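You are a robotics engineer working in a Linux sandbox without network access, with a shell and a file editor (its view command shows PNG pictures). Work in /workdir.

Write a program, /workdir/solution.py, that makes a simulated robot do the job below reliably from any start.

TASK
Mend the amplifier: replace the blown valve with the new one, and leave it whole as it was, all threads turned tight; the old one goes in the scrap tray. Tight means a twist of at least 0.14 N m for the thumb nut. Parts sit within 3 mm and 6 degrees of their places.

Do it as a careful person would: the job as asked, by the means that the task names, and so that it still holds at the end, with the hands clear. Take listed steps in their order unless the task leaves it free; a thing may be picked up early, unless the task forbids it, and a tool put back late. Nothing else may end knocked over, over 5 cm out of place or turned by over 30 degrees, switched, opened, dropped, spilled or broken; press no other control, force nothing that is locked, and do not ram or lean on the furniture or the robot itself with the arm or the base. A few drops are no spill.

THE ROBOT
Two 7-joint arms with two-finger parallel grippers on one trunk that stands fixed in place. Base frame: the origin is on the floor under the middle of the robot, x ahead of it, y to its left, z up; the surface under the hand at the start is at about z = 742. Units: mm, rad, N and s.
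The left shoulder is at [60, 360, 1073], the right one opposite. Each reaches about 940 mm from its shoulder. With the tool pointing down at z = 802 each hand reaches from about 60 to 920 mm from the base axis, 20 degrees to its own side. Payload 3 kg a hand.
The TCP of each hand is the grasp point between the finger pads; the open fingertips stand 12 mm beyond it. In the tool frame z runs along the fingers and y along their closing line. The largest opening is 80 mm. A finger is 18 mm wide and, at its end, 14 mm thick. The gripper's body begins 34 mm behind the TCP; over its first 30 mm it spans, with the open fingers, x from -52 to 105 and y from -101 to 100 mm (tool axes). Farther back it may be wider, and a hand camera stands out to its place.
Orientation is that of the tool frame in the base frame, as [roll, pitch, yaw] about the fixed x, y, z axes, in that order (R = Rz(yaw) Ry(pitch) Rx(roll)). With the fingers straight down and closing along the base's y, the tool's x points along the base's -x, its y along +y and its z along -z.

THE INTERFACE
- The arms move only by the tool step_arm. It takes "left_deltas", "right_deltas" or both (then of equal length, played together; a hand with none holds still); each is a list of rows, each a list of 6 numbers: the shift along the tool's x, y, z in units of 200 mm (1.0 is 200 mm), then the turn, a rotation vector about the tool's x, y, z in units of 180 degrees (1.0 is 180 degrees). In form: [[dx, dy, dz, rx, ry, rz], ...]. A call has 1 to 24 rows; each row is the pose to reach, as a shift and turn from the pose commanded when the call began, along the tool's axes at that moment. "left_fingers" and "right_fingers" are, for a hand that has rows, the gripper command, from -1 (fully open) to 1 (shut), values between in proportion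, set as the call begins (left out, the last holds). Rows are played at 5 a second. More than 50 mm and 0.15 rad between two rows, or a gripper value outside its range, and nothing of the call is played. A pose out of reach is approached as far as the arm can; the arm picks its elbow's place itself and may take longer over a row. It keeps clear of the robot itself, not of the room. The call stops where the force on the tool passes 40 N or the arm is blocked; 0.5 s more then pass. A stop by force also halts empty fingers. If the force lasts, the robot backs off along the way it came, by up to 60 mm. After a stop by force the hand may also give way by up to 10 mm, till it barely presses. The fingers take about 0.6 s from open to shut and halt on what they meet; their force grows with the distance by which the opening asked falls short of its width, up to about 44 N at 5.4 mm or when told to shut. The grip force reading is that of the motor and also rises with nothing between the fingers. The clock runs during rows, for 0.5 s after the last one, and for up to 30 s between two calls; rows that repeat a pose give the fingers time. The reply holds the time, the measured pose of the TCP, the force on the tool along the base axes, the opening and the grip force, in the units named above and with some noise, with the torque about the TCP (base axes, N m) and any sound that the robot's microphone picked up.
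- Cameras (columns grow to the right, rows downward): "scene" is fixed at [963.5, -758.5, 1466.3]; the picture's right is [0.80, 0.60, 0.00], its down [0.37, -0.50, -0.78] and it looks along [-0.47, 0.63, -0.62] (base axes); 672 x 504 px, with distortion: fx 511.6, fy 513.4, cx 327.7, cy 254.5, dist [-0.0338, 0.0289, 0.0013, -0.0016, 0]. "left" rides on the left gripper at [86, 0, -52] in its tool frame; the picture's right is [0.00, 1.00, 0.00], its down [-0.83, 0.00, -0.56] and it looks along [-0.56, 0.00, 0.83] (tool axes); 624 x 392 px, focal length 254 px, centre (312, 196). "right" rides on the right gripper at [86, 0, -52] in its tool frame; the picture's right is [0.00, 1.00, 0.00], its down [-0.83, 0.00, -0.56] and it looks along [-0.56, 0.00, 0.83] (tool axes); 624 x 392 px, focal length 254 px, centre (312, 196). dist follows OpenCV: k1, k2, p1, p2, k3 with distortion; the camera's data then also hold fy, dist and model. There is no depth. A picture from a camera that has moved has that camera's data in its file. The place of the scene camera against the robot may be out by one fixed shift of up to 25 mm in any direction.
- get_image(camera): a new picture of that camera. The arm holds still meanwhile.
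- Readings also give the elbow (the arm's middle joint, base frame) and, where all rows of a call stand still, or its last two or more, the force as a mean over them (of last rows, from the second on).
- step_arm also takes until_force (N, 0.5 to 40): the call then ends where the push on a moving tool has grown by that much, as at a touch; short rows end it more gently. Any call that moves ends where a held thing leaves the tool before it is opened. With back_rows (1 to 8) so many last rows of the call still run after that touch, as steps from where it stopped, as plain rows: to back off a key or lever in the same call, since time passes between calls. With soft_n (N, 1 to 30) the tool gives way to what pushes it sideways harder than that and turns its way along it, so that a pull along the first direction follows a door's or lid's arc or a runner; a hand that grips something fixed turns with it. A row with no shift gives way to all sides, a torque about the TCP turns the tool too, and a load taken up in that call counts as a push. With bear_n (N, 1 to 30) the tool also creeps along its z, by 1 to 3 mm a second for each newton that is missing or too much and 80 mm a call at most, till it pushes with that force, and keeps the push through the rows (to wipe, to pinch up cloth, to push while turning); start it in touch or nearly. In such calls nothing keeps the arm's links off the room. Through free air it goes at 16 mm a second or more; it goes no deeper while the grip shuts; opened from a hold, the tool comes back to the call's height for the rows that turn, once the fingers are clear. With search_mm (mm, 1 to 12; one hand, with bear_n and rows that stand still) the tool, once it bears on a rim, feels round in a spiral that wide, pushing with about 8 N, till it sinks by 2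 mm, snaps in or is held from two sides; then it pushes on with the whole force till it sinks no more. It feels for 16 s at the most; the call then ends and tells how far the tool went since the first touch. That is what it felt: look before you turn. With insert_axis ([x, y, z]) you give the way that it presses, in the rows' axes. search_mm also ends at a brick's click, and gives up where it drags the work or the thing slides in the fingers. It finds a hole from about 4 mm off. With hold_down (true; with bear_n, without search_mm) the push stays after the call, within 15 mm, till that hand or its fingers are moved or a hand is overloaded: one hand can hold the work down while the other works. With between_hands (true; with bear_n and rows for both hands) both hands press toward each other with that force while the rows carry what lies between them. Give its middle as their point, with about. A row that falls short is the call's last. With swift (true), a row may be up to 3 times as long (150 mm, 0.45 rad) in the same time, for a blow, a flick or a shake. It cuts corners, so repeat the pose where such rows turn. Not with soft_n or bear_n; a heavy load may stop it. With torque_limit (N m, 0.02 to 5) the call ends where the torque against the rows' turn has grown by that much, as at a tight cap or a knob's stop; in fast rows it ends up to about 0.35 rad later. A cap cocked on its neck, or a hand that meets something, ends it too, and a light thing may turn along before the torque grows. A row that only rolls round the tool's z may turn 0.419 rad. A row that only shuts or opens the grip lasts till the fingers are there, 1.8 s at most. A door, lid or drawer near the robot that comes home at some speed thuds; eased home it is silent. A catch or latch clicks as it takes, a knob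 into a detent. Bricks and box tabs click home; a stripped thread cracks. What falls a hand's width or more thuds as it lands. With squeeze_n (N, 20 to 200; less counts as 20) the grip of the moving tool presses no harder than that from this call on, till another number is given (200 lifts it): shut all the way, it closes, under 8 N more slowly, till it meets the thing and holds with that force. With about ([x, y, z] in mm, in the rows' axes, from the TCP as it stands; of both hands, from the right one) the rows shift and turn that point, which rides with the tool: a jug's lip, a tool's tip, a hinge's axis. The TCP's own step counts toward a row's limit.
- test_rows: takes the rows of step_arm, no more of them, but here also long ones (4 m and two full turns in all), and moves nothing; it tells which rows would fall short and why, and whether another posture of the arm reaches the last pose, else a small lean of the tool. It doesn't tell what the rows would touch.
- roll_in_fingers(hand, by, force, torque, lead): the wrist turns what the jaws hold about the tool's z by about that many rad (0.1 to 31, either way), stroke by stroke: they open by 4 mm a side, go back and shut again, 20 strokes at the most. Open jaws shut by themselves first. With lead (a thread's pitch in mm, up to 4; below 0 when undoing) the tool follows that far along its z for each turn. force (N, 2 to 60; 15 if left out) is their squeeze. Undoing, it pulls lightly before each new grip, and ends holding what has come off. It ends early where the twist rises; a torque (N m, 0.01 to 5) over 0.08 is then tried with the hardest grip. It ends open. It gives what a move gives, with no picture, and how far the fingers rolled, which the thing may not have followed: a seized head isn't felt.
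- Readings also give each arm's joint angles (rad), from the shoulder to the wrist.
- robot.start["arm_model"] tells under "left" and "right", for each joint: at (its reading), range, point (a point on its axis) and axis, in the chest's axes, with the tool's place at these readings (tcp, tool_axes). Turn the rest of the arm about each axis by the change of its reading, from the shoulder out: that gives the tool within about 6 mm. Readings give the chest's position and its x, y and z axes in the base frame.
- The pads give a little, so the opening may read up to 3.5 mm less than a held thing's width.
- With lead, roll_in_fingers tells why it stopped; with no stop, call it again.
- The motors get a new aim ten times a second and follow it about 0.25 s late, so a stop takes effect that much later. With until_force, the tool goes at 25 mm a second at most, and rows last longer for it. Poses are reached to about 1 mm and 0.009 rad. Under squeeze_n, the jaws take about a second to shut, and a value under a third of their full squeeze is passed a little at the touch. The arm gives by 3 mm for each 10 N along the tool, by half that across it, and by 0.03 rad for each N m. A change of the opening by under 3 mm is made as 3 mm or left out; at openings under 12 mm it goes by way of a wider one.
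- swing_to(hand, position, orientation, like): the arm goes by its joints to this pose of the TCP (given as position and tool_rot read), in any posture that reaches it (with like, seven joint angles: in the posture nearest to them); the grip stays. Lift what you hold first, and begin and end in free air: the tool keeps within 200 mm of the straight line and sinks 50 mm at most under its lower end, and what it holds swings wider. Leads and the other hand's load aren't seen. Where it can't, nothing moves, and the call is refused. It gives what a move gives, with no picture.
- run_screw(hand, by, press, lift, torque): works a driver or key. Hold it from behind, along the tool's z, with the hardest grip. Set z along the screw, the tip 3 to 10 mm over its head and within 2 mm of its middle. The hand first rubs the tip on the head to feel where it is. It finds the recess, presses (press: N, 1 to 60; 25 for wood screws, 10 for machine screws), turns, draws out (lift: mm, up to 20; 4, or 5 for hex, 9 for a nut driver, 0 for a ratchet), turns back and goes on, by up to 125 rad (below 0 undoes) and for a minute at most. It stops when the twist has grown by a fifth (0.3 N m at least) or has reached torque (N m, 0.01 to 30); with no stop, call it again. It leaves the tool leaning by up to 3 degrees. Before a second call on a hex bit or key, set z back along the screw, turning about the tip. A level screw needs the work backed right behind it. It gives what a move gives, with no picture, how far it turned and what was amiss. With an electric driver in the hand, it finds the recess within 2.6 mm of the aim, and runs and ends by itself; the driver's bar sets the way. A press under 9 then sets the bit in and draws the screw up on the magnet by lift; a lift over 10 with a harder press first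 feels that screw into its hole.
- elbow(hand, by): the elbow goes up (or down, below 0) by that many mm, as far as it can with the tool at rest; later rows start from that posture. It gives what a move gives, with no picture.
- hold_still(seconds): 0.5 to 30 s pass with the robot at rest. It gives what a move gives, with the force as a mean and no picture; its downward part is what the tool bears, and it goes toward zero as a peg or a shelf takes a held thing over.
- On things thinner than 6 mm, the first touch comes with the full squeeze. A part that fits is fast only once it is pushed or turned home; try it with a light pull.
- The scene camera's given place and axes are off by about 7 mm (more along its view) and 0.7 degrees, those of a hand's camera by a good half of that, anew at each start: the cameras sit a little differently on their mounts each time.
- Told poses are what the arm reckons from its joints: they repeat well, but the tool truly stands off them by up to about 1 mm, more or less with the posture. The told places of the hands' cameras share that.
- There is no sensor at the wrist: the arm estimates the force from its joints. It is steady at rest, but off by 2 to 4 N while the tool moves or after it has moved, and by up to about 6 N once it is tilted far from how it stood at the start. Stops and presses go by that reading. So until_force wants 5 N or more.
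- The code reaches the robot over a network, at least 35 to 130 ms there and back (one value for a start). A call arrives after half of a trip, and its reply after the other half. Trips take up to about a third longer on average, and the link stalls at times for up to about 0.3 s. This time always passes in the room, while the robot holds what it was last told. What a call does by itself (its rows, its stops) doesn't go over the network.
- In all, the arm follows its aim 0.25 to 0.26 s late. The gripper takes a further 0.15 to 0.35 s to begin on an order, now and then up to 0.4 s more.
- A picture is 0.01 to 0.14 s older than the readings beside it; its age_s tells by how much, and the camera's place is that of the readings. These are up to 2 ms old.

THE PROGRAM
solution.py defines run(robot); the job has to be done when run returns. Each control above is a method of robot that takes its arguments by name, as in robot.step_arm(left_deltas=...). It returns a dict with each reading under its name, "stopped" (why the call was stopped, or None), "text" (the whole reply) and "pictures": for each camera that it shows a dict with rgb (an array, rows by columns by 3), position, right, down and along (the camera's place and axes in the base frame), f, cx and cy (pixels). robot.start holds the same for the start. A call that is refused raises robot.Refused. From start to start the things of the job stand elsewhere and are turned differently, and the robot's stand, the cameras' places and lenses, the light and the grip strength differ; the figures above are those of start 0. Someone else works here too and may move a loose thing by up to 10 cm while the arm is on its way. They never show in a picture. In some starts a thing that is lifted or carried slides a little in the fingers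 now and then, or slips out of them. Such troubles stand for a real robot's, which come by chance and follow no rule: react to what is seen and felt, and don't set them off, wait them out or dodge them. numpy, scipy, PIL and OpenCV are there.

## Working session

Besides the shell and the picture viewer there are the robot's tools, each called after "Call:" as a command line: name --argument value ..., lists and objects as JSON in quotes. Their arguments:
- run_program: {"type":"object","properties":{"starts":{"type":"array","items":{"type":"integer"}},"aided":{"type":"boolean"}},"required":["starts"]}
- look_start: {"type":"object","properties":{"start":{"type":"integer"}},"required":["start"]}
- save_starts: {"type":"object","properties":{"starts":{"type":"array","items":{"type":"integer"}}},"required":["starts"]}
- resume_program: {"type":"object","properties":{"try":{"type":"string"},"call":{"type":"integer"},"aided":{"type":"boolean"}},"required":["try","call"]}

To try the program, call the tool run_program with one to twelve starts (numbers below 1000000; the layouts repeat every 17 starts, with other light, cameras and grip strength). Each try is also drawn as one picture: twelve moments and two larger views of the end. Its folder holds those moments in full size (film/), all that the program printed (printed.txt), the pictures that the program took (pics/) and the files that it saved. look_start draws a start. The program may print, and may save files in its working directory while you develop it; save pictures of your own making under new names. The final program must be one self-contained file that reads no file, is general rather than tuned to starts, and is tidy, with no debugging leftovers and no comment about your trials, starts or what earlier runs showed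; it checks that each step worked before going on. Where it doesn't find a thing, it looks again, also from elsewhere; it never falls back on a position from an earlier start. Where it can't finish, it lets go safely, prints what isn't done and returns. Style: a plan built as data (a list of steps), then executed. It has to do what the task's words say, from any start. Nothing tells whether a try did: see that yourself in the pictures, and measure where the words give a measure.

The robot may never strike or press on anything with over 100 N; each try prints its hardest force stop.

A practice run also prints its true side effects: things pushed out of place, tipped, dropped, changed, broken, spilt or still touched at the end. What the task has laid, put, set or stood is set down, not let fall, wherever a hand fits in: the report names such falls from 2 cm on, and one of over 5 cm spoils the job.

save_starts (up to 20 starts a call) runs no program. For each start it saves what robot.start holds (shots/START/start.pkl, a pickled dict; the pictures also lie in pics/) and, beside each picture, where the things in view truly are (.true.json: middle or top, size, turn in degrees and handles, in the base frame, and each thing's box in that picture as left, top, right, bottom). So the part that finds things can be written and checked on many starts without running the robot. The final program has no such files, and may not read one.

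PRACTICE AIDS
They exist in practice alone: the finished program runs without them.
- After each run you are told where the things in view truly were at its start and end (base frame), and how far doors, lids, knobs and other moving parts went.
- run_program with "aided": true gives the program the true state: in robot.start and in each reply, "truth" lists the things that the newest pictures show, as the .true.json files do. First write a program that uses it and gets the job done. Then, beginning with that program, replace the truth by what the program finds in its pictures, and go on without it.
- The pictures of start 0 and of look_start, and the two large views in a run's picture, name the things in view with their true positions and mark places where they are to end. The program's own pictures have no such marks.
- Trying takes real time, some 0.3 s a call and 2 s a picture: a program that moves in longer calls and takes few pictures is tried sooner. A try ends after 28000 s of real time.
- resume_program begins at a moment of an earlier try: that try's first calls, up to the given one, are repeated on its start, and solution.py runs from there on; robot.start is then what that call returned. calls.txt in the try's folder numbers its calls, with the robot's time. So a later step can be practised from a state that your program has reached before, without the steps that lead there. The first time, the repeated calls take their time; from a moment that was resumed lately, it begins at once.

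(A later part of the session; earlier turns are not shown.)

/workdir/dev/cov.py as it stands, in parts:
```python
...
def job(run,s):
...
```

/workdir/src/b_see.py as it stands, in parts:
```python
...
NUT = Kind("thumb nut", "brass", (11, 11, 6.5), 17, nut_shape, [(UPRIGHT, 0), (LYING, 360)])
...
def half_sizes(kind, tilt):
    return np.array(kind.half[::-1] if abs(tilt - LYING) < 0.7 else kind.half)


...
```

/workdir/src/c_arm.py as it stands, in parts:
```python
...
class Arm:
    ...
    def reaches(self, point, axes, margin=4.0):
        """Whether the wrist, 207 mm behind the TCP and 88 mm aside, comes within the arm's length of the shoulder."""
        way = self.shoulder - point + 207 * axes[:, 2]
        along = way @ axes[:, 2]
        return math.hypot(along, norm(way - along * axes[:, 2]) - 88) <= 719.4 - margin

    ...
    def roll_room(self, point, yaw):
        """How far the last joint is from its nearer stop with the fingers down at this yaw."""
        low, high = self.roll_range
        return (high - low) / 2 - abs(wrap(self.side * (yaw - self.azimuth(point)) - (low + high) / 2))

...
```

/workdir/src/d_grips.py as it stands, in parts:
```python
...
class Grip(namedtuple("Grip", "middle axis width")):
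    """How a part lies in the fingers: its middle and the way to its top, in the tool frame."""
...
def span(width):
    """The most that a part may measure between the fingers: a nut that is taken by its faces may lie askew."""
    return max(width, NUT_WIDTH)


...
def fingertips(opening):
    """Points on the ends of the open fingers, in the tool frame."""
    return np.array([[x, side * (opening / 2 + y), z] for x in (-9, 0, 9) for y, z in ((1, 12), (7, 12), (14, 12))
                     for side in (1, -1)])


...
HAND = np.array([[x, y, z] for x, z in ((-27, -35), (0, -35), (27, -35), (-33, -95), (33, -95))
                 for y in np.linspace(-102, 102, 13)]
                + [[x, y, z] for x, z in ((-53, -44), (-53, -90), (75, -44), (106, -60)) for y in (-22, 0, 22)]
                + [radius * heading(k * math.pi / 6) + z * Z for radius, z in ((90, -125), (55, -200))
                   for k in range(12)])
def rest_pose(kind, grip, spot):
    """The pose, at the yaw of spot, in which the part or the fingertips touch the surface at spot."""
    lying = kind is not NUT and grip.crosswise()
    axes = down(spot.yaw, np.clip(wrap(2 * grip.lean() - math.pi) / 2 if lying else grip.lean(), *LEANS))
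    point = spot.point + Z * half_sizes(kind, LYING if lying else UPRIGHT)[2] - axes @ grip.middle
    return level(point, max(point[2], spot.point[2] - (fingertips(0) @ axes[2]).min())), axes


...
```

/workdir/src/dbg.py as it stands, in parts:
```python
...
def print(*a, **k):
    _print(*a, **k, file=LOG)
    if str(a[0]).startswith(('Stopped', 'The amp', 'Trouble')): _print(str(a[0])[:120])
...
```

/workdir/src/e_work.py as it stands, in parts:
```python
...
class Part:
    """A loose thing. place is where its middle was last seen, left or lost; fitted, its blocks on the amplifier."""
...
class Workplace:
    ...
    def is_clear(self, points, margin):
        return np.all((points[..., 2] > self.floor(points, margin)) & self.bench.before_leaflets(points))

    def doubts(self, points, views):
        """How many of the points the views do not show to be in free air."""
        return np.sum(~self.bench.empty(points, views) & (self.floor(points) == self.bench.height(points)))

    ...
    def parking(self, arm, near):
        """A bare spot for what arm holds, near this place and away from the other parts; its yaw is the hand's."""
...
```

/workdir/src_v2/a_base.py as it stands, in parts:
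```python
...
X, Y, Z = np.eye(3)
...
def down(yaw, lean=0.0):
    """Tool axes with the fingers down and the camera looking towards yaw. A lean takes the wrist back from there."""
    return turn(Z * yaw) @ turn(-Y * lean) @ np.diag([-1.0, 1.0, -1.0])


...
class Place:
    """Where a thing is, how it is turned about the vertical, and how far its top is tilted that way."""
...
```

```bash
cd /workdir && cat src/dbg.py src/dbg_watch.py dev/h0.py dev/mkh.sh dev/lg.sh dev/L.py dev/r1.py dev/cov.py
```

```text
# ---------------------------------------------------------------- development logging only
import pickle, traceback, base64, zlib, functools
np.set_printoptions(precision=1, suppress=True, linewidth=220)
LOG = open('log.txt', 'w', buffering=1)
_print = print
def print(*a, **k):
    _print(*a, **k, file=LOG)
    if str(a[0]).startswith(('Stopped', 'The amp', 'Trouble')): _print(str(a[0])[:120])
class Spy:
    def __init__(s, robot):
        s.r, s.start, s.Refused, s.calls, s.pics, s.truth, s.clock = robot, robot.start, robot.Refused, 0, 0, {}, 0
        s.elbow = -99; s.seen = set(); s.note(robot.start)
    def once(s, key):
        new = key is not None and key not in s.seen; s.seen.add(key); return new
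    def note(s, o):
        for name in {t['name'] for t in o.get('truth', [])}:
            s.truth[name] = [t for t in o['truth'] if t['name'] == name and 'centre' in t]
        s.fresh = {t['name'] for t in o.get('truth', [])}
    def __getattr__(s, name):
        f = getattr(s.r, name)
        def call(**k):
            o = f(**k); s.calls += 1
            if name == 'test_rows':
                if 'every row' not in o['text']: print(f'      [{s.calls}] TEST', o['text'][:160].replace('\n', ' | '))
                return o
            s.clock = o.get('clock', s.clock)
            if name == 'swing_to': print(f'      [{s.calls}] SWING', k['hand'], o[k['hand'] + '_joint angles'], o[k['hand'] + '_position'])
            for h in ('left', 'right'):
                q, e = o.get(h + '_joint angles'), o.get(h + '_elbow')
                if q and (abs(q[2]) > 1.2 or e[2] < 1120) and s.calls > s.elbow + 25:
                    s.elbow = s.calls; print(f'      [{s.calls}] ELBOW', h, e, q, o[h + '_position'])
            if name == 'get_image':
                s.pics += 1; s.note(o)
                pickle.dump(dict(o, pictures={c: dict(p, rgb=None) for c, p in o['pictures'].items()}), open(f'm{s.pics:03d}.pkl', 'wb'))
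            for l in o['text'].split('\n'):
                if 'heard' in l: print(f'      [{s.calls}] {l}')
            if o.get('stopped') and 'as much as was asked' not in o['stopped'] and 'torque_limit' not in k: print(f'      [{s.calls}] STOP', o['stopped'][:200])
            extra = [l for l in o['text'].split('\n') if any(w in l for w in ('short', 'slid', 'slip', 'left the', 'reach'))]
            if extra and not o.get('stopped'): print(f'      [{s.calls}] NOTE', ' | '.join(extra)[:300])
            return o
        return call
def TT(name, near=None):
    ts = SPY.truth.get(name, [])
    if near is not None and ts: ts = [min(ts, key=lambda t: norm(np.array(t['centre']) - near))]
    return [(t['centre'], t['yaw'], t['tilt']) for t in ts] if name in SPY.fresh else '-'
def fmt(v):
    if isinstance(v, Place): return f'<{v.point} {math.degrees(v.yaw):.1f}' + (f' t{math.degrees(v.tilt):.0f}>' if v.tilt else '>')
    if isinstance(v, (tuple, list)): return '(' + ', '.join(fmt(x) for x in v) + ')'
    if isinstance(v, (float, np.floating)): return f'{v:.2f}'
    if isinstance(v, Stripe): return f'<stripe sc {v.score:.2f} ang {math.degrees(v.angle):.0f} aside {v.aside:.1f} along {v.along:.1f}>'
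    if isinstance(v, Arm): return v.name
    return str(v)
def watch(owner, name, say):
    f = owner[name] if isinstance(owner, dict) else getattr(owner, name)
    @functools.wraps(f)
    def g(*a, **k):
        r = f(*a, **k); t = say(r, *a, **k)
        if t: print(f'    [{SPY.calls} p{SPY.pics}] {name}: {t}')
        return r
    if isinstance(owner, dict): owner[name] = g
    else: setattr(owner, name, g)
def st(a): return f'{a.name[0]} {a.measured()[0]} d{a.measured()[0] - a.point} F{a.reading("force")} w{a.reading("grip_width")}/{a.reading("finger_force")}'
G = globals()
exec(open('/workdir/src/dbg_watch.py').read()) if False else None
#WATCH
def truth_now():
    for c in ('scene', 'left', 'right'): SPY.get_image(camera=c)
    print('      truth', {n: [(t['centre'], t['yaw'], t['tilt']) for t in SPY.truth.get(n, [])] for n in ('thumb nut', 'valve cage', 'new valve', 'blown valve', 'scrap tray')})
_run = run
def run(robot):
    global SPY
    SPY = Spy(robot); pickle.dump({k: v for k, v in robot.start.items() if k != 'pictures'}, open('start.pkl', 'wb'))
    for i, step in enumerate(PLAN):
        def wrapped(job, *a, step=step, i=i):
            global JOB; JOB = job
            print(f'{i} {step.name} (call {SPY.calls}, pic {SPY.pics}, t {SPY.clock}) q2 {job.left.reading("joint angles")[2]} {job.right.reading("joint angles")[2]}')
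            try: return step.action(job, *a)
            except Exception as e:
                print('   !!', type(e).__name__, e, '|', ' < '.join(f'{f.name}:{f.lineno}' for f in traceback.extract_tb(e.__traceback__)[::-1][:7] if f.name != 'g'))
                for arm in (job.left, job.right): print('     ', st(arm), arm.reading('joint angles'))
                truth_now()
                raise
        PLAN[i] = step._replace(action=wrapped)
    _run(SPY)
    print('END', SPY.calls, SPY.pics, SPY.clock)
NAME = {'thumb nut': 'thumb nut', 'cage': 'valve cage', 'new valve': 'new valve', 'blown valve': 'blown valve', 'scrap tray': 'scrap tray'}
watch(G, 'fit_amp', lambda r, si, *a: f'{fmt(r[0])} rms {r[2]:.2f} n {[len(p) for _, p in si]} truth {TT("valve cage")}')
watch(Job, 'survey', lambda r, j: f'arm {j.arm.name} amp {fmt(j.amp)} tray {fmt(j.tray.place)} valve {fmt(j.new.place)} gap {j.bench.gap} back {j.bench.back:.0f}')
PLAN[0] = PLAN[0]._replace(action=Job.survey)
watch(Landmarks, 'follow', lambda r, *a: f'{fmt(r)} cage {TT("valve cage")} nuts {TT("thumb nut")} new {TT("new valve")}')
watch(Workplace, 'parking', lambda r, *a: fmt(r))
watch(Workplace, 'sightings', lambda r, j, v, k: f'{k.name} {fmt(sorted(r, key=lambda f: -f[1])[:3])}' if r and SPY.pics > 5 else '')
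watch(G, 'fit_loose', lambda r, v, k, p, f, *a: f'{k.name} {fmt(r)} floor {f} truth {TT(NAME[k.name], p)}' if len(v) > 1 else '')
watch(Workplace, 'examine', lambda r, j, p, g, *a: f'{p.kind.name} guess {fmt(g)} -> {fmt(p.place) if r else None}')
def share(views, tray): return [round(float(view.shows("on_red", grid(tray.point, (52, 34), 3.0, tray.yaw)).mean()), 2) for view in views]
watch(Job, 'find_tray', lambda r, j, *a: f'share {share(r, j.tray.place)} old {TT("blown valve")}')
_grasp = Workplace.grasp
def grasp(j, arm, part, point, axes, grip):
    c = [h.cost for h in j.bad_holds[-1:] if h.point is point]
    print(f'    [{SPY.calls}] grasp {arm.name} {part.kind.name} at {point} yaw {math.degrees(bearing(axes[:, 1])) - 90:.0f} z-axis {np.round(axes[:, 2] * 100)} middle {grip.middle} lean {math.degrees(grip.lean()):.0f} w {grip.width} cost {fmt(c)}')
    return _grasp(j, arm, part, point, axes, grip)
Workplace.grasp = grasp
watch(Arm, 'can_take', lambda r, a, p, x: '' if r else f'no {a.name} {p}')
watch(Arm, 'lower', lambda r, a, *x: f'{r:.1f} {st(a)}')
watch(Arm, 'feel', lambda r, a, w, *x: f'touched {st(a)}' if r and (len(x) == 0 or x[0] != [6.0]) else '')
watch(Arm, 'take', lambda r, a, *x: st(a))
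watch(Arm, 'shut', lambda r, a, w, f: '' if r else st(a))
_free = Thread.is_free
RISES = []
def is_free(t):
    arm = t.arm; z = arm.measured()[0][2]; d = z - arm.point[2]; play = arm.play; zs = []
    def spy(*a, **k):
        r = play(*a, **k); zs.append(arm.measured()[0][2]); return r
    arm.play = spy
    try: r = _free(t)
    finally: del arm.play
    RISES.append(round(float(zs[0] - z), 1))
    if r or len(RISES) == 1: print(f'    [{SPY.calls}] is_free {r} d {d:.1f} rises {RISES} {t.top} {st(arm)}')
    if r: RISES.clear()
    return r
Thread.is_free = is_free
def peek(arm, name, near=None):
    SPY.get_image(camera=arm.name); return TT(name, near)
_straighten = Job.straighten_valve
def straighten(j):
    print('    before', peek(j.arm, 'new valve'), st(j.arm), [t['centre'] for t in SPY.truth.get('valve amplifier', [])])
    _straighten(j)
Job.straighten_valve = straighten
_tighten = Job.tighten_nut
def tighten(j, i):
    RISES.clear(); _tighten(j, i); print('    tight', peek(j.arm, 'thumb nut', j.arm.point))
Job.tighten_nut = tighten
PLAN[:] = [s._replace(action=tighten) if s.action is _tighten else s for s in PLAN]
watch(Thread, 'sweep', lambda r, t, *a, **k: f'{r} at {math.degrees(t.half - wrap(t.arm.yaw() - t.yaw)):.0f} top {t.top} T {np.array(t.arm.reading("wrist_torque")) * 100} ff {t.arm.reading("finger_force")} {peek(t.arm, "thumb nut", t.top) if r else ""}' if k else '')
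watch(G, 'fit_nut', lambda r, v, p, *a: f'{fmt(r)}' if r[1] > 0.5 else '')
watch(G, 'fit_held_cage', lambda r, v, p: f'above {r[0]:.2f} turn {math.degrees(r[1]):.2f} truth {TT("valve cage")}')
watch(Stripe, '__init__', lambda r, s, v, t, a: f'{fmt(s)} off_key {math.degrees(wrap(bearing(s.direction) - JOB.amp.yaw + math.pi / 2)):.1f} truth {TT("new valve")}')
watch(Job, 'stripe_in', lambda r, *a: f'roll {math.degrees(r.roll):.1f}' if r else '')
# harness: drop a part after so many mm of its way, or lie about where a thing is
LAYOUTS = @LAYOUTS@
SCEN = @SCEN@
HS = dict(scen=None, way=0.0, takes={}, armed=False)
_hold = Arm.hold
def hold(arm, part, grip):
    name = part.kind.name; first = part.state != HELD
    _hold(arm, part, grip)
    if first:
        n = HS['takes'][name] = HS['takes'].get(name, 0) + 1
        sc = HS['scen']; HS['armed'] = sc[0] == 'drop' and sc[1] == name and sc[2] == n; HS['way'] = 0.0
Arm.hold = hold
_play = Arm.play
def play(arm, poses, opening=None, **options):
    if HS['armed'] and arm.held and not options:
        last = arm.point
        for k, (p, _) in enumerate(poses):
            HS['way'] += norm(p - last); last = p
            if HS['way'] >= HS['scen'][3]:
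                HS['armed'] = False; part, arm.held = arm.held, None
                _play(arm, poses[:k + 1]); print(f'    [{SPY.calls}] DROP', HS['scen'], st(arm))
                _play(arm, poses[k:k + 4], arm.grip.width + 10)
                arm.rise(arm.point[2] + (30 if part.kind is not NUT else 10)); arm.shut(0, 30); arm.held = part
                arm.grip = arm.grip._replace(width=99.0) if arm.reading('grip_width') > 5 else arm.grip
                arm.check_hold()
    return _play(arm, poses, opening, **options)
Arm.play = play
_find = Workplace.find
def find(job, part, *a):
    views = _find(job, part, *a); sc = HS['scen']
    if sc[0] == 'lie' and sc[1] == part.kind.name:
        n = HS['takes']['find'] = HS['takes'].get('find', 0) + 1
        if n == sc[2]:
            part.place = Place(part.place.point + [*sc[3], 0], part.place.yaw, part.place.tilt); print('    LIE', sc)
    return views
Workplace.find = find
_run2 = run
def run(robot):
    c = next(t['centre'] for t in robot.start['truth'] if t['name'] == 'valve amplifier')
    lay = int(np.argmin(norm(np.array(LAYOUTS) - c[:2])))
    HS['scen'] = SCEN.get(lay, ('none', None, None, None, 15)); print('SCEN', lay, HS['scen']); _print(HS['scen'])
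    del PLAN[HS['scen'][4]:]
    _run2(robot)
#!/bin/bash
# mkh.sh 'python dict of scenarios'
cd /workdir
python - "$1" <<'PY'
import sys
open('/tmp/h.py','w').write(open('dev/h0.py').read().replace('@LAYOUTS@',open('dev/layouts.txt').read()).replace('@SCEN@',sys.argv[1]))
PY
./mk.sh dbg /tmp/h.py
#!/bin/bash
# lg.sh RUN pattern : grep the logs of a run
for d in $(ls -d /workdir/runs/$1_start* | sort -V); do echo "== $(basename $d)"; grep -E "$2" $d/log.txt | sed -e 's/ cage \[.*//' | cut -c1-${3:-210}; done
import glob,pickle,json,sys,os,re
for f in sorted(glob.glob('/workdir/src/[a-z]_*.py')): exec(compile(open(f).read(),f,'exec'))
from ds import sheet,T
from PIL import Image
np.set_printoptions(precision=2,suppress=True,linewidth=200)
def rd(run,s): return glob.glob(f'/workdir/runs/{int(run):03d}_start{s}')[0]
def pic(run,s,k):
    d=rd(run,s); o=pickle.load(open(f'{d}/m{k:03d}.pkl','rb')); (c,p),=o['pictures'].items()
    fs=sorted((f for f in glob.glob(d+'/pics/*.png') if not os.path.basename(f).startswith('000_')),key=lambda f:int(os.path.basename(f).split('_')[0]))
    p['rgb']=np.array(Image.open(fs[k-1]).convert('RGB')); assert c in fs[k-1]; return p,o
def npics(run,s): return len(glob.glob(rd(run,s)+'/m*.pkl'))
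def show(items,cols=3,scale=.8,gam=.8):
    sheet([255*(pic(*i)[0]['rgb']/255.)**gam for i in items],cols,scale=scale,names=items)
if __name__=='__main__':
    show([tuple(int(x) for x in a.split(':')) for a in sys.argv[3:]],int(sys.argv[1]),float(sys.argv[2]))
def pads_of(run,s,h):
    d=rd(run,s); j=json.load(open(f'{d}/pics/000_{h}.json')); j={k:(np.array(v) if isinstance(v,list) else v) for k,v in j.items()}
    j['rgb']=np.array(Image.open(f'{d}/pics/000_{h}.png').convert('RGB'))
    st=pickle.load(open(d+'/start.pkl','rb')) if os.path.exists(d+'/start.pkl') else __import__('ds').start(s)
    p=np.array(st[h+'_position']); R=Rotation.from_euler('xyz',st[h+'_tool_rot']).as_matrix()
    return __import__('types').SimpleNamespace(fix=fit_pads(dict(j,position=(j['position']-p)@R,right=j['right']@R,down=j['down']@R,along=j['along']@R)))
from L import *
def survey(run,s):
    views=[]; gains={}
    for k in range(1,6):
        p,o=pic(run,s,k); h=list(o['pictures'])[0]
        if h not in gains: gains[h]=[1.0,pads_of(run,s,h).fix]
        v=View(p,gains[h][1],gains[h][0]); gains[h][0]=gains[h][0]*v.balance(); views.append(View(p,gains[h][1],gains[h][0]))
    amp=find_amp(views[-1]); return views,amp,Bench(views,amp.blocks(AMP_BLOCKS)[0])
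if __name__=='__main__':
    run,s=int(sys.argv[1]),int(sys.argv[2])
    views,amp,b=survey(run,s)
    pts=level(b.points,TABLE)
    ims=[]
    for v in views[2:]:
        im=v.sample(v.rgb,pts); t=v.sample(v.table,pts)
        o=im.copy(); o[t>0.5]=o[t>0.5]*0.6+[0,0,100]
        ims+= [im[::-1,::-1][:,80:400],o[::-1,::-1][:,80:400]]
    even,bare=b.room()
    ims+=[np.dstack([np.clip(x*5,0,255)]*3)[::-1,::-1][:,80:400] for x in (even,bare)]
    sheet(ims,4,scale=1.4)
from r1 import *
from multiprocessing import Pool
def job(run,s):
    views,amp,b=survey(run,s)
    st=pickle.load(open(rd(run,s)+'/start.pkl','rb'))
    j=Job.__new__(Job); j.bench,j.amp=b,amp; j.bad_holds=[]; j.bad_spots=[]
    for n in('left','right'):
        a=Arm.__new__(Arm); m=st['arm_model'][n]; a.name=n; a.side=1 if n=='left' else -1
        a.shoulder=np.array(st['chest position'])+np.array(m['point'][1])@np.array(st['chest axes']); a.roll_range=m['range'][6]; setattr(j,n,a)
    j.parts=[Part(CAGE,FITTED,CAGE_BLOCKS),Part(OLD_VALVE,FITTED,VALVE_BLOCKS)]
    j.doubts=lambda *a:0
    return j
def cell(a):
    x,y,tilt=a; rng=np.random.default_rng(int(x*1000+y+1e6))
    p=J.amp([x,y,0]); fl=J.amp.blocks(AMP_BLOCKS+VALVE_BLOCKS+CAGE_BLOCKS[:1])
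    f=float(np.max([np.where(b.depth(p)>0,b.point[2],0) for b in fl]+[TABLE]))
    if f>DECK or any(b.depth(p)>-10 and b.point[2]>f+1 for b in fl) or not J.bench.before_leaflets(level(p,f+10)): return 0.5
    part=Part(NUT); part.place=Place(level(p,f+half_sizes(NUT,tilt)[2]),rng.uniform(0,6.28),tilt)
    for h in nut_holds(part.place,0.0):
        for r in J.rate(part,h,[],lambda *a:True): return 1
    return 0
if __name__=='__main__':
    ims=[]
    for s in sys.argv[2:]:
        J=job(int(sys.argv[1]),int(s))
        xs,ys=np.arange(-220,201,10),np.arange(-160,161,10)
        for tilt in (UPRIGHT,LYING):
            with Pool(os.cpu_count()) as P: r=np.array(P.map(cell,[(x,y,tilt) for y in ys[::-1] for x in xs],16)).reshape(len(ys),-1)
            print(s,tilt,(r==1).sum()/(r!=.5).sum())
            im=np.where(r[...,None]==1,[0,160,0],np.where(r[...,None]==0,[220,0,0],[128,128,128])).astype(np.uint8)
            im=cv2.resize(im,None,fx=10,fy=10,interpolation=cv2.INTER_NEAREST)
            cv2.rectangle(im,(220-192+5,160-70+5),(220+88+5,160+70+5),(255,255,255),1); ims.append(im)
    sheet(ims,4,scale=1)
```

```bash
cd /workdir && ls runs/029_start12 runs/029_start12/pics | head -60; grep -n "" runs/029_start12/log.txt | cut -c1-200 | tail -60
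```

```text
runs/029_start12:
calls.txt
film
film.png
log.txt
m001.pkl
m002.pkl
m003.pkl
m004.pkl
m005.pkl
m006.pkl
m007.pkl
m008.pkl
m009.pkl
m010.pkl
m011.pkl
m012.pkl
m013.pkl
m014.pkl
m015.pkl
m016.pkl
m017.pkl
m018.pkl
m019.pkl
m020.pkl
m021.pkl
m022.pkl
m023.pkl
m024.pkl
m025.pkl
m026.pkl
m027.pkl
m028.pkl
m029.pkl
m030.pkl
m031.pkl
m032.pkl
m033.pkl
m034.pkl
m035.pkl
m036.pkl
pics
printed.txt
solution.py
start.pkl

runs/029_start12/pics:
000_left.json
000_left.png
000_right.json
000_right.png
000_scene.json
000_scene.png
003_right.json
003_right.png
007_right.json
007_right.png
010_left.json
010_left.png
014_left.json
9:    [36 p11] fit_nut: (<[721.3   6.7 900. ] 0.0>, 0.98)
10:    [81] is_free False d -0.1 rises [-0.1] [721.8   7.3 904.2] r [721.9   7.5 906.5] d[ 0.   0.2 -0.2] F[-1.8, -1.2, -2.2] w20.4/24.6
11:    [110] is_free True d 0.2 rises [-0.1, 0.0, 0.0, 0.0, 0.0, 3.0] [722.1   7.5 906.2] r [721.9   7.9 911.9] d[-0.1  0.4 -0.5] F[1.1, 1.0, -3.1] w20.9/24.9
12:3 put the far thumb nut aside (call 110, pic 11, t 173.3) q2 -0.297 0.527
13:    [112] DROP ('drop', 'thumb nut', 1, 8, 7) r [701.5   8.1 918.6] d[-0.4  1.9 -0.3] F[-0.9, 0.0, -1.8] w20.9/25.1
14:      [113] heard: thud
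15:   !! Trouble the thumb nut slipped out of the right hand | check_hold:760 < play:1962 < move:778 < park_nut:1499 < wrapped:1928
16:      l [ 380.1  469.7 1099.5] d[ 0.1 -0.3 -0.5] F[-0.2, -1.4, 0.0] w79.9/0.1 [0.01, -0.723, -0.297, 2.628, -0.202, 1.22, -0.145]
17:      r [642.1   3.7 933.2] d[ 0.3  1.1 -0.3] F[-4.0, 0.1, -2.4] w0.0/28.4 [0.049, 0.66, 0.623, 1.618, -0.44, 1.007, -1.002]
18:      truth {'thumb nut': [([663.0, 6.0, 802.0], -35.0, 0), ([728.0, -117.0, 893.0], -87.0, 0)], 'valve cage': [([725.0, -55.0, 856.0], -87.0, 0)], 'new valve': [([362.0, -706.0, 765.0], -126.0, 94
19:Trouble while I tried to put the far thumb nut aside: the thumb nut slipped out of the right hand.
20:3 put the far thumb nut aside (call 121, pic 14, t 185.2) q2 -0.291 0.658
21:    [124 p15] follow: <[725.1 -55.1   0. ] -86.9> cage [([725.0, -55.0, 856.0], -87.0, 0)] nuts [([663.0, 6.0, 802.0], -35.0, 0), ([728.0, -117.0, 893.0], -87.0, 0)] new [([362.0, -706.0, 765.0], -
22:    [133 p18] sightings: thumb nut ((<[660.3   5.6 806.5] 314.0 t90>, 0.90), (<[660.3   5.6 806.5] 318.0 t90>, 0.90))
23:    [133 p18] sightings: thumb nut ((<[660.5   6.9 806.5] 42.0 t90>, 0.88), (<[ 304.9 -169.8  751. ] 274.0 t90>, 0.75), (<[ 280.3 -220.1  751. ] 266.0 t90>, 0.74))
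24:    [133 p18] sightings: thumb nut ((<[ 570.1 -105.9  751. ] 212.0 t90>, 0.75), (<[491.9 -94.8 751. ] 74.0 t90>, 0.73), (<[491.9 -94.8 751. ] 74.0 t90>, 0.73))
25:    [147 p21] fit_nut: (<[661.9   5.8 808.5] 0.0>, 0.99)
26:    [147 p21] fit_nut: (<[662.2   5.7 808.5] 0.0>, 1.00)
27:    [147 p21] fit_nut: (<[662.5   6.1 808.5] 0.0>, 0.99)
28:    [147 p21] fit_loose: thumb nut (<[662.1   6.  802. ] 0.0>, 1.00) floor 795.5 truth [([663.0, 6.0, 802.0], -35.0, 0)]
29:    [147 p21] examine: thumb nut guess <[660.3   5.6 806.5] 314.0 t90> -> <[662.1   6.  802. ] 0.0>
30:    [150] grasp left thumb nut at [658.    3.7 811.9] yaw -150 z-axis [ 58.  33. -74.] middle [-3.2  0.  10.5] lean -42 w 22.0 cost (11.30)
31:    [158 p21] take: l [658.1   3.2 812. ] d[ 0.2 -0.8 -0.3] F[-2.2, -0.9, 0.8] w20.6/26.3
32:   !! Trouble I see no bare spot for the thumb nut | parking:1273 < put_aside:1289 < park_nut:1500 < wrapped:1928
33:      l [658.2   3.5 841.3] d[ 0.3 -0.5 -0.6] F[-1.4, 0.9, -1.7] w20.6/25.7 [0.62, 0.7, 0.016, 1.735, -1.15, 0.744, -1.082]
34:      r [ 379.6 -469.2 1099.7] d[-0.4  0.8 -0.3] F[1.3, 0.9, -2.2] w40.1/0.0 [-0.665, -0.724, 0.288, 2.63, 0.206, 1.218, -0.515]
35:      truth {'thumb nut': [([663.0, 6.0, 832.0], -36.0, 0), ([728.0, -117.0, 893.0], -87.0, 0)], 'valve cage': [([725.0, -55.0, 856.0], -87.0, 0)], 'new valve': [([362.0, -706.0, 765.0], -126.0, 94
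36:Trouble while I tried to put the far thumb nut aside: I see no bare spot for the thumb nut.
37:3 put the far thumb nut aside (call 164, pic 24, t 255.2) q2 0.065 0.29
38:   !! Trouble I see no bare spot for the thumb nut | parking:1273 < put_aside:1289 < park_nut:1500 < wrapped:1928
39:      l [658.3   3.7 941.8] d[ 0.4 -0.3 -0.1] F[-1.5, -0.6, -2.1] w20.6/25.9 [0.592, 0.517, 0.065, 1.778, -1.04, 0.831, -1.243]
40:      r [ 380.1 -469.  1099.6] d[ 0.1  1.  -0.4] F[-1.6, -0.5, -2.0] w54.0/0.0 [-0.663, -0.723, 0.29, 2.628, 0.201, 1.22, -0.513]
41:      truth {'thumb nut': [([663.0, 6.0, 932.0], -36.0, 0), ([728.0, -117.0, 893.0], -87.0, 0)], 'valve cage': [([725.0, -55.0, 856.0], -87.0, 0)], 'new valve': [([362.0, -706.0, 765.0], -126.0, 94
42:Trouble while I tried to put the far thumb nut aside: I see no bare spot for the thumb nut.
43:3 put the far thumb nut aside (call 169, pic 27, t 260.8) q2 0.089 0.29
44:   !! Trouble I see no bare spot for the thumb nut | parking:1273 < put_aside:1289 < park_nut:1500 < wrapped:1928
45:      l [657.8   4.  999.4] d[-0.1  0.  -0.6] F[0.3, 0.4, -2.4] w20.6/26.2 [0.578, 0.429, 0.089, 1.772, -0.976, 0.892, -1.339]
46:      r [ 380.1 -469.  1099.6] d[ 0.1  1.  -0.4] F[-1.6, -0.5, -2.1] w67.9/0.0 [-0.663, -0.723, 0.29, 2.628, 0.201, 1.22, -0.513]
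47:      truth {'thumb nut': [([662.0, 6.0, 990.0], -36.0, 0), ([728.0, -117.0, 893.0], -87.0, 0)], 'valve cage': [([725.0, -55.0, 856.0], -87.0, 0)], 'new valve': [([362.0, -706.0, 765.0], -126.0, 94
48:Trouble while I tried to put the far thumb nut aside: I see no bare spot for the thumb nut.
49:3 put the far thumb nut aside (call 173, pic 30, t 264.3) q2 0.089 0.29
50:   !! Trouble I see no bare spot for the thumb nut | parking:1273 < put_aside:1289 < park_nut:1500 < wrapped:1928
51:      l [657.8   4.  999.4] d[-0.1  0.  -0.6] F[0.3, 0.4, -2.4] w20.6/26.2 [0.578, 0.429, 0.089, 1.772, -0.976, 0.892, -1.339]
52:      r [ 380.1 -469.  1099.6] d[ 0.1  1.  -0.4] F[-1.5, -0.4, -2.0] w79.9/0.1 [-0.663, -0.723, 0.29, 2.628, 0.201, 1.22, -0.513]
53:      truth {'thumb nut': [([662.0, 6.0, 990.0], -36.0, 0), ([728.0, -117.0, 893.0], -87.0, 0)], 'valve cage': [([725.0, -55.0, 856.0], -87.0, 0)], 'new valve': [([362.0, -706.0, 765.0], -126.0, 94
54:Trouble while I tried to put the far thumb nut aside: I see no bare spot for the thumb nut.
55:3 put the far thumb nut aside (call 177, pic 33, t 267.4) q2 0.089 0.29
56:   !! Trouble I see no bare spot for the thumb nut | parking:1273 < put_aside:1289 < park_nut:1500 < wrapped:1928
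57:      l [657.8   4.  999.4] d[-0.1  0.  -0.6] F[0.3, 0.4, -2.4] w20.6/26.2 [0.578, 0.429, 0.089, 1.772, -0.976, 0.892, -1.339]
58:      r [ 380.1 -469.  1099.6] d[ 0.1  1.  -0.4] F[-1.7, -0.4, -1.9] w79.9/0.1 [-0.663, -0.723, 0.29, 2.628, 0.201, 1.22, -0.513]
59:      truth {'thumb nut': [([662.0, 6.0, 990.0], -36.0, 0), ([728.0, -117.0, 893.0], -87.0, 0)], 'valve cage': [([725.0, -55.0, 856.0], -87.0, 0)], 'new valve': [([362.0, -706.0, 765.0], -126.0, 94
60:Trouble while I tried to put the far thumb nut aside: I see no bare spot for the thumb nut.
61:Trouble while I tried to let go: I see no bare spot for the thumb nut.
62:Trouble while I tried to let go: I see no bare spot for the thumb nut.
63:Trouble while I tried to let go: I see no bare spot for the thumb nut.
64:Trouble while I tried to let go: I see no bare spot for the thumb nut.
65:Trouble while I tried to let go: I see no bare spot for the thumb nut.
66:Trouble while I tried to let go: I see no bare spot for the thumb nut.
67:Stopped. Not done: put the far thumb nut aside; unscrew the near thumb nut; put the near thumb nut aside; put the cage aside.
68:END 186 36 284.2
```

```bash
cd /workdir/dev && cat > p1.py <<'EOF'
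from cov import *
import types
j=job(29,12); del j.doubts
j.arm=j.right
arm=j.left
nut=Part(NUT); arm.held=nut
lean=math.radians(-42)
arm.grip=Grip(np.array([-3.2,0,10.5]),Z@down(0,lean),22.)
print(arm.grip.lean())
why={}
def has_room(arm,spot):
    self=j
    kind, grip = arm.held.kind, arm.grip
    point, axes = rest_pose(kind, grip, spot)
    place = grip.place(point, axes)
    x, y, z = half_sizes(kind, place.tilt)
    outline = np.r_[point + np.r_[fingertips(span(grip.width) + 16) - 5 * Z, HAND] @ axes.T,
                    place(list(itertools.product((-x - 8, x + 8), (-y - 8, 0, y + 8), [z / 2])))]
    k=(bool(arm.roll_room(point, spot.yaw) > 0.25), bool(arm.reaches(point, axes)), bool(self.is_clear(outline, 10)), int(self.doubts(outline, self.bench.views)))
    why.setdefault(k,[]).append((spot.point,spot.yaw))
    return False
j.has_room=has_room
try: j.parking(arm,Place([658,3,841]))
except Trouble as e: print(e)
for k in sorted(why): print(k,len(why[k]),why[k][0])
EOF
python p1.py; python r1.py 29 12
```

```text
-0.7330382858376184
I see no bare spot for the thumb nut
(True, False, False, 0) 2 (array([603.,  -9., 740.]), -0.07348718960091949)
(True, False, False, 1) 13 (array([594., -36., 740.]), -0.6382964264056956)
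(True, False, False, 2) 15 (array([594., -18., 740.]), -0.6161981914696617)
(True, False, False, 3) 8 (array([594.,  -9., 740.]), -0.6048820635811121)
(True, False, False, 4) 10 (array([585., -18., 740.]), -0.6242388265215784)
(True, False, False, 5) 8 (array([585.,   9., 740.]), -0.5895397800784953)
(True, False, False, 6) 8 (array([585.,  -9., 740.]), -0.6128580484336809)
(True, False, False, 7) 14 (array([576., -18., 740.]), -0.6324630630895751)
(True, False, False, 8) 2 (array([594., -36., 740.]), -1.1618952020039943)
(True, False, False, 9) 4 (array([585., -27., 740.]), -1.1590348012045109)
(True, False, False, 10) 3 (array([576.,  -9., 740.]), -0.6210191676956617)
(True, False, False, 11) 1 (array([567., -27., 740.]), -0.6521872712150829)
(True, False, False, 12) 1 (array([558., -45., 740.]), -0.6829891310427262)
(True, False, False, 13) 1 (array([558., -36., 740.]), -0.6720162870940385)
(True, False, True, 0) 4 (array([ 567., -189.,  740.]), -1.3489378077832133)
(True, False, True, 1) 1 (array([ 576., -189.,  740.]), -1.3401605555951415)
(True, False, True, 2) 6 (array([ 594., -189.,  740.]), -1.8466298808611383)
(True, False, True, 3) 1 (array([ 423., -180.,  740.]), -1.5027694807266658)
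(True, False, True, 4) 2 (array([ 594., -189.,  740.]), -1.3230311052628396)
(True, False, True, 7) 1 (array([ 414., -189.,  740.]), -0.9982907628753693)
(True, False, True, 9) 1 (array([ 414., -180.,  740.]), -0.9907399500500803)
(True, False, True, 10) 2 (array([ 423., -180.,  740.]), -0.9791707051283671)
(True, False, True, 11) 1 (array([ 423., -171.,  740.]), -0.9713673739320445)
(True, False, True, 12) 1 (array([ 423., -189.,  740.]), -0.4631981288266702)
(True, False, True, 13) 1 (array([ 423., -162.,  740.]), -0.963381651245131)
(True, False, True, 14) 1 (array([ 432., -153.,  740.]), -0.9436126989422516)
(True, False, True, 15) 1 (array([ 423., -180.,  740.]), -0.4555719295300683)
(True, False, True, 18) 1 (array([ 441., -144.,  740.]), -0.923718265133075)
(True, True, False, 0) 18 (array([567.,   0., 740.]), -0.09407069816117242)
(True, True, False, 1) 17 (array([558.,   9., 740.]), -0.09058300893840132)
(True, True, False, 2) 39 (array([585.,  27., 740.]), -1.0890696045242976)
(True, True, False, 3) 57 (array([576.,  18., 740.]), -0.061939564825065685)
(True, True, False, 4) 65 (array([576.,   0., 740.]), -0.08578599137120813)
(True, True, False, 5) 61 (array([576.,   0., 740.]), -1.1329835425678056)
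(True, True, False, 6) 74 (array([576.,   0., 740.]), -0.6093847669695069)
(True, True, False, 7) 48 (array([576.,   9., 740.]), -0.597558292955578)
(True, True, False, 8) 42 (array([576.,  -9., 740.]), -1.6682167188922592)
(True, True, False, 9) 39 (array([576.,   0., 740.]), 0.4378127842270907)
(True, True, False, 10) 34 (array([576.,   9., 740.]), 0.4496392582410196)
(True, True, False, 11) 23 (array([585., -18., 740.]), -1.671436377718176)
(True, True, False, 12) 27 (array([567.,   0., 740.]), -1.6648670249560689)
(True, True, False, 13) 14 (array([558.,  18., 740.]), 0.44519154696989305)
(True, True, False, 14) 8 (array([567.,  18., 740.]), 0.4535258170367399)
(True, True, False, 15) 3 (array([576., -36., 740.]), -1.7019838907759037)
(True, True, False, 16) 3 (array([585., -45., 740.]), -2.2280828001775723)
(True, True, False, 17) 1 (array([549., -27., 740.]), -1.7169046007052802)
(True, True, False, 18) 1 (array([513.,  81., 740.]), -0.028684246992985885)
(True, True, True, 1) 9 (array([540.,  36., 740.]), -2.164785735581535)
(True, True, True, 2) 11 (array([549.,  27., 740.]), -2.1688787614832883)
(True, True, True, 3) 38 (array([567.,  27., 740.]), -2.1521686374519544)
(True, True, True, 4) 41 (array([567.,   9., 740.]), -2.176566640679125)
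(True, True, True, 5) 56 (array([549.,   9., 740.]), -2.1935951525366506)
(True, True, True, 6) 71 (array([558.,  18., 740.]), -2.172802331021601)
(True, True, True, 7) 61 (array([576., -18., 740.]), -2.2032593898844715)
(True, True, True, 8) 80 (array([567.,  -9., 740.]), -2.200167143849332)
(True, True, True, 9) 65 (array([558.,   0., 740.]), -2.1969483512134467)
(True, True, True, 10) 79 (array([567., -18., 740.]), -2.211672437664161)
(True, True, True, 11) 64 (array([576., -36., 740.]), -2.2255826663742027)
(True, True, True, 12) 55 (array([531.,   0., 740.]), -1.700044182297372)
(True, True, True, 13) 42 (array([549.,  -9., 740.]), -2.2174643582992024)
(True, True, True, 14) 41 (array([567., -27., 740.]), -2.2229835980099795)
(True, True, True, 15) 30 (array([558., -27., 740.]), -2.23164480242893)
(True, True, True, 16) 26 (array([396., -36., 740.]), -1.3910527141747395)
(True, True, True, 17) 19 (array([558., -36., 740.]), -2.242812613888935)
(True, True, True, 18) 24 (array([423.,   0., 740.]), -2.3523217571331534)
(True, True, True, 19) 30 (array([414.,  -9., 740.]), -1.8536161311739767)
(True, True, True, 20) 21 (array([414.,   0., 740.]), -1.8412789697407996)
(True, True, True, 21) 16 (array([396.,   0., 740.]), -1.86735182778864)
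(True, True, True, 22) 13 (array([405.,   0., 740.]), -1.8541526584774282)
(True, True, True, 23) 14 (array([405., -18., 740.]), -2.402082033784541)
(True, True, True, 24) 15 (array([405.,   0., 740.]), -2.3777514340757273)
(True, True, True, 25) 12 (array([405.,  -9., 740.]), -2.3900750778831767)
(True, True, True, 26) 9 (array([396., -18., 740.]), -2.4152294544584274)
(True, True, True, 27) 10 (array([396., -27., 740.]), -2.4268925106304886)
(True, True, True, 28) 11 (array([378.,  -9., 740.]), -1.906985120558498)
(True, True, True, 29) 2 (array([360.,  -9., 740.]), -1.4120683479121525)
(True, True, True, 30) 11 (array([387.,  -9., 740.]), -2.4167525376331715)
(True, True, True, 31) 6 (array([369., -27., 740.]), -1.9444827922952315)
(True, True, True, 32) 7 (array([378., -45., 740.]), -1.9526245336503778)
(True, True, True, 33) 5 (array([387., -18., 740.]), -2.428691326670161)
(True, True, True, 34) 7 (array([387., -27., 740.]), -2.4403092736148433)
(True, True, True, 35) 5 (array([378.,   0., 740.]), -2.4183561882951965)
(True, True, True, 36) 4 (array([378.,  -9., 740.]), -2.430583896156797)
(True, True, True, 37) 1 (array([378., -63., 740.]), -2.497222341281611)
(True, True, True, 38) 4 (array([369.,   9., 740.]), -2.4200469639171525)
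(True, True, True, 39) 3 (array([378., -27., 740.]), -2.454037096842578)
(True, True, True, 40) 4 (array([378., -18., 740.]), -2.442474010914861)
(True, True, True, 41) 3 (array([369., -18., 740.]), -2.4565836867137545)
(True, True, True, 42) 1 (array([351.,   0., 740.]), -1.9384960471176638)
(True, True, True, 43) 3 (array([378., -36., 740.]), -2.4652834951923266)
(True, True, True, 44) 3 (array([369., -36., 740.]), -2.479257405558708)
(True, True, True, 45) 4 (array([369., -27., 740.]), -2.46808156789353)
(True, True, True, 46) 1 (array([360., -36., 740.]), -2.4935426449703417)
(True, True, True, 47) 1 (array([360., -18., 740.]), -2.4710263092959712)
(True, True, True, 48) 2 (array([360., -45., 740.]), -2.5043213757118123)
(True, True, True, 49) 2 (array([360.,  -9., 740.]), -2.4592658991087504)
(True, True, True, 52) 1 (array([351., -27., 740.]), -2.4971415636688765)
(True, True, True, 53) 1 (array([351., -18., 740.]), -2.485807562476239)
(True, True, True, 54) 1 (array([351.,  -9., 740.]), -2.4741295065025373)
(True, True, True, 55) 1 (array([351.,   0., 740.]), -2.462094822715963)
(True, True, True, 56) 1 (array([342., -18., 740.]), -2.500932807665256)
(True, True, True, 59) 1 (array([342.,  -9., 740.]), -2.489349680584195)
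```

View /workdir/runs/029_start12/pics/000_scene.png

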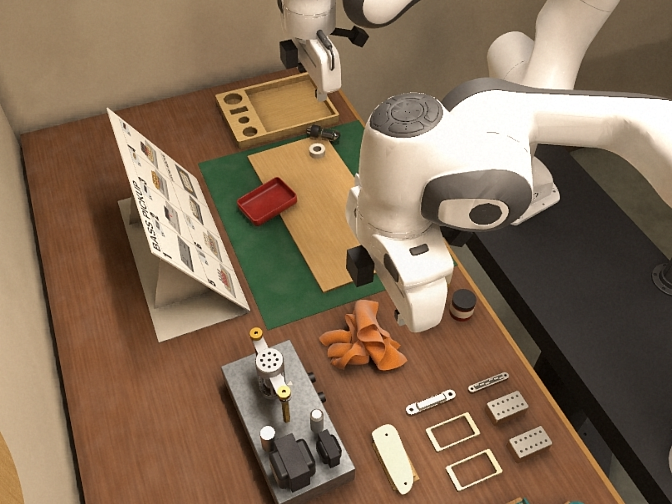

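```bash
cd /workdir/dev && python L.py 3 1.0 29:6:22 29:6:23 29:6:24 29:7:22 29:7:23 29:7:24 29:9:22 29:9:23 29:9:24; cat ed.py; cat ds.py | head -40
```

```text
def sub(p,pairs,new=None):
    if new is not None: pairs=[(pairs,new)]
    s=open(p).read()
    for a,b in pairs:
        assert s.count(a)==1,(a,s.count(a))
        s=s.replace(a,b)
    open(p,'w').write(s)
def between(p,a,b,new):
    s=open(p).read(); i=s.index(a); j=s.index(b,i+1) if b else len(s)
    open(p,'w').write(s[:i]+new+s[j:])
import glob,pickle,numpy as np
from PIL import Image, ImageDraw
def run_of(s): return glob.glob(f'/workdir/runs/01[34]_start{s}')[0]
def load(s,k):
    o=pickle.load(open(glob.glob(f'{run_of(s)}/p{k:03d}*.pkl')[0],'rb')); return list(o['pictures'].values())[0],o
def start(s): return pickle.load(open(f'{run_of(s)}/start.pkl','rb'))
def T(o,n): return [t for t in o['truth'] if t['name']==n and 'centre' in t]
def sheet(ims,cols,out='/workdir/v/a.png',scale=1,names=None):
    ims=[Image.fromarray(np.ascontiguousarray(i).astype(np.uint8)).convert('RGB') for i in ims]
    ims=[i.resize((int(i.width*scale),int(i.height*scale)),Image.BICUBIC) for i in ims]
    w=max(i.width for i in ims);h=max(i.height for i in ims)
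    W=Image.new('RGB',(w*cols,h*((len(ims)+cols-1)//cols)))
    for k,i in enumerate(ims):
        ImageDraw.Draw(i).text((2,2),str(names[k] if names else k),fill=(255,255,0)); W.paste(i,(w*(k%cols),h*(k//cols)))
    W.save(out)
```

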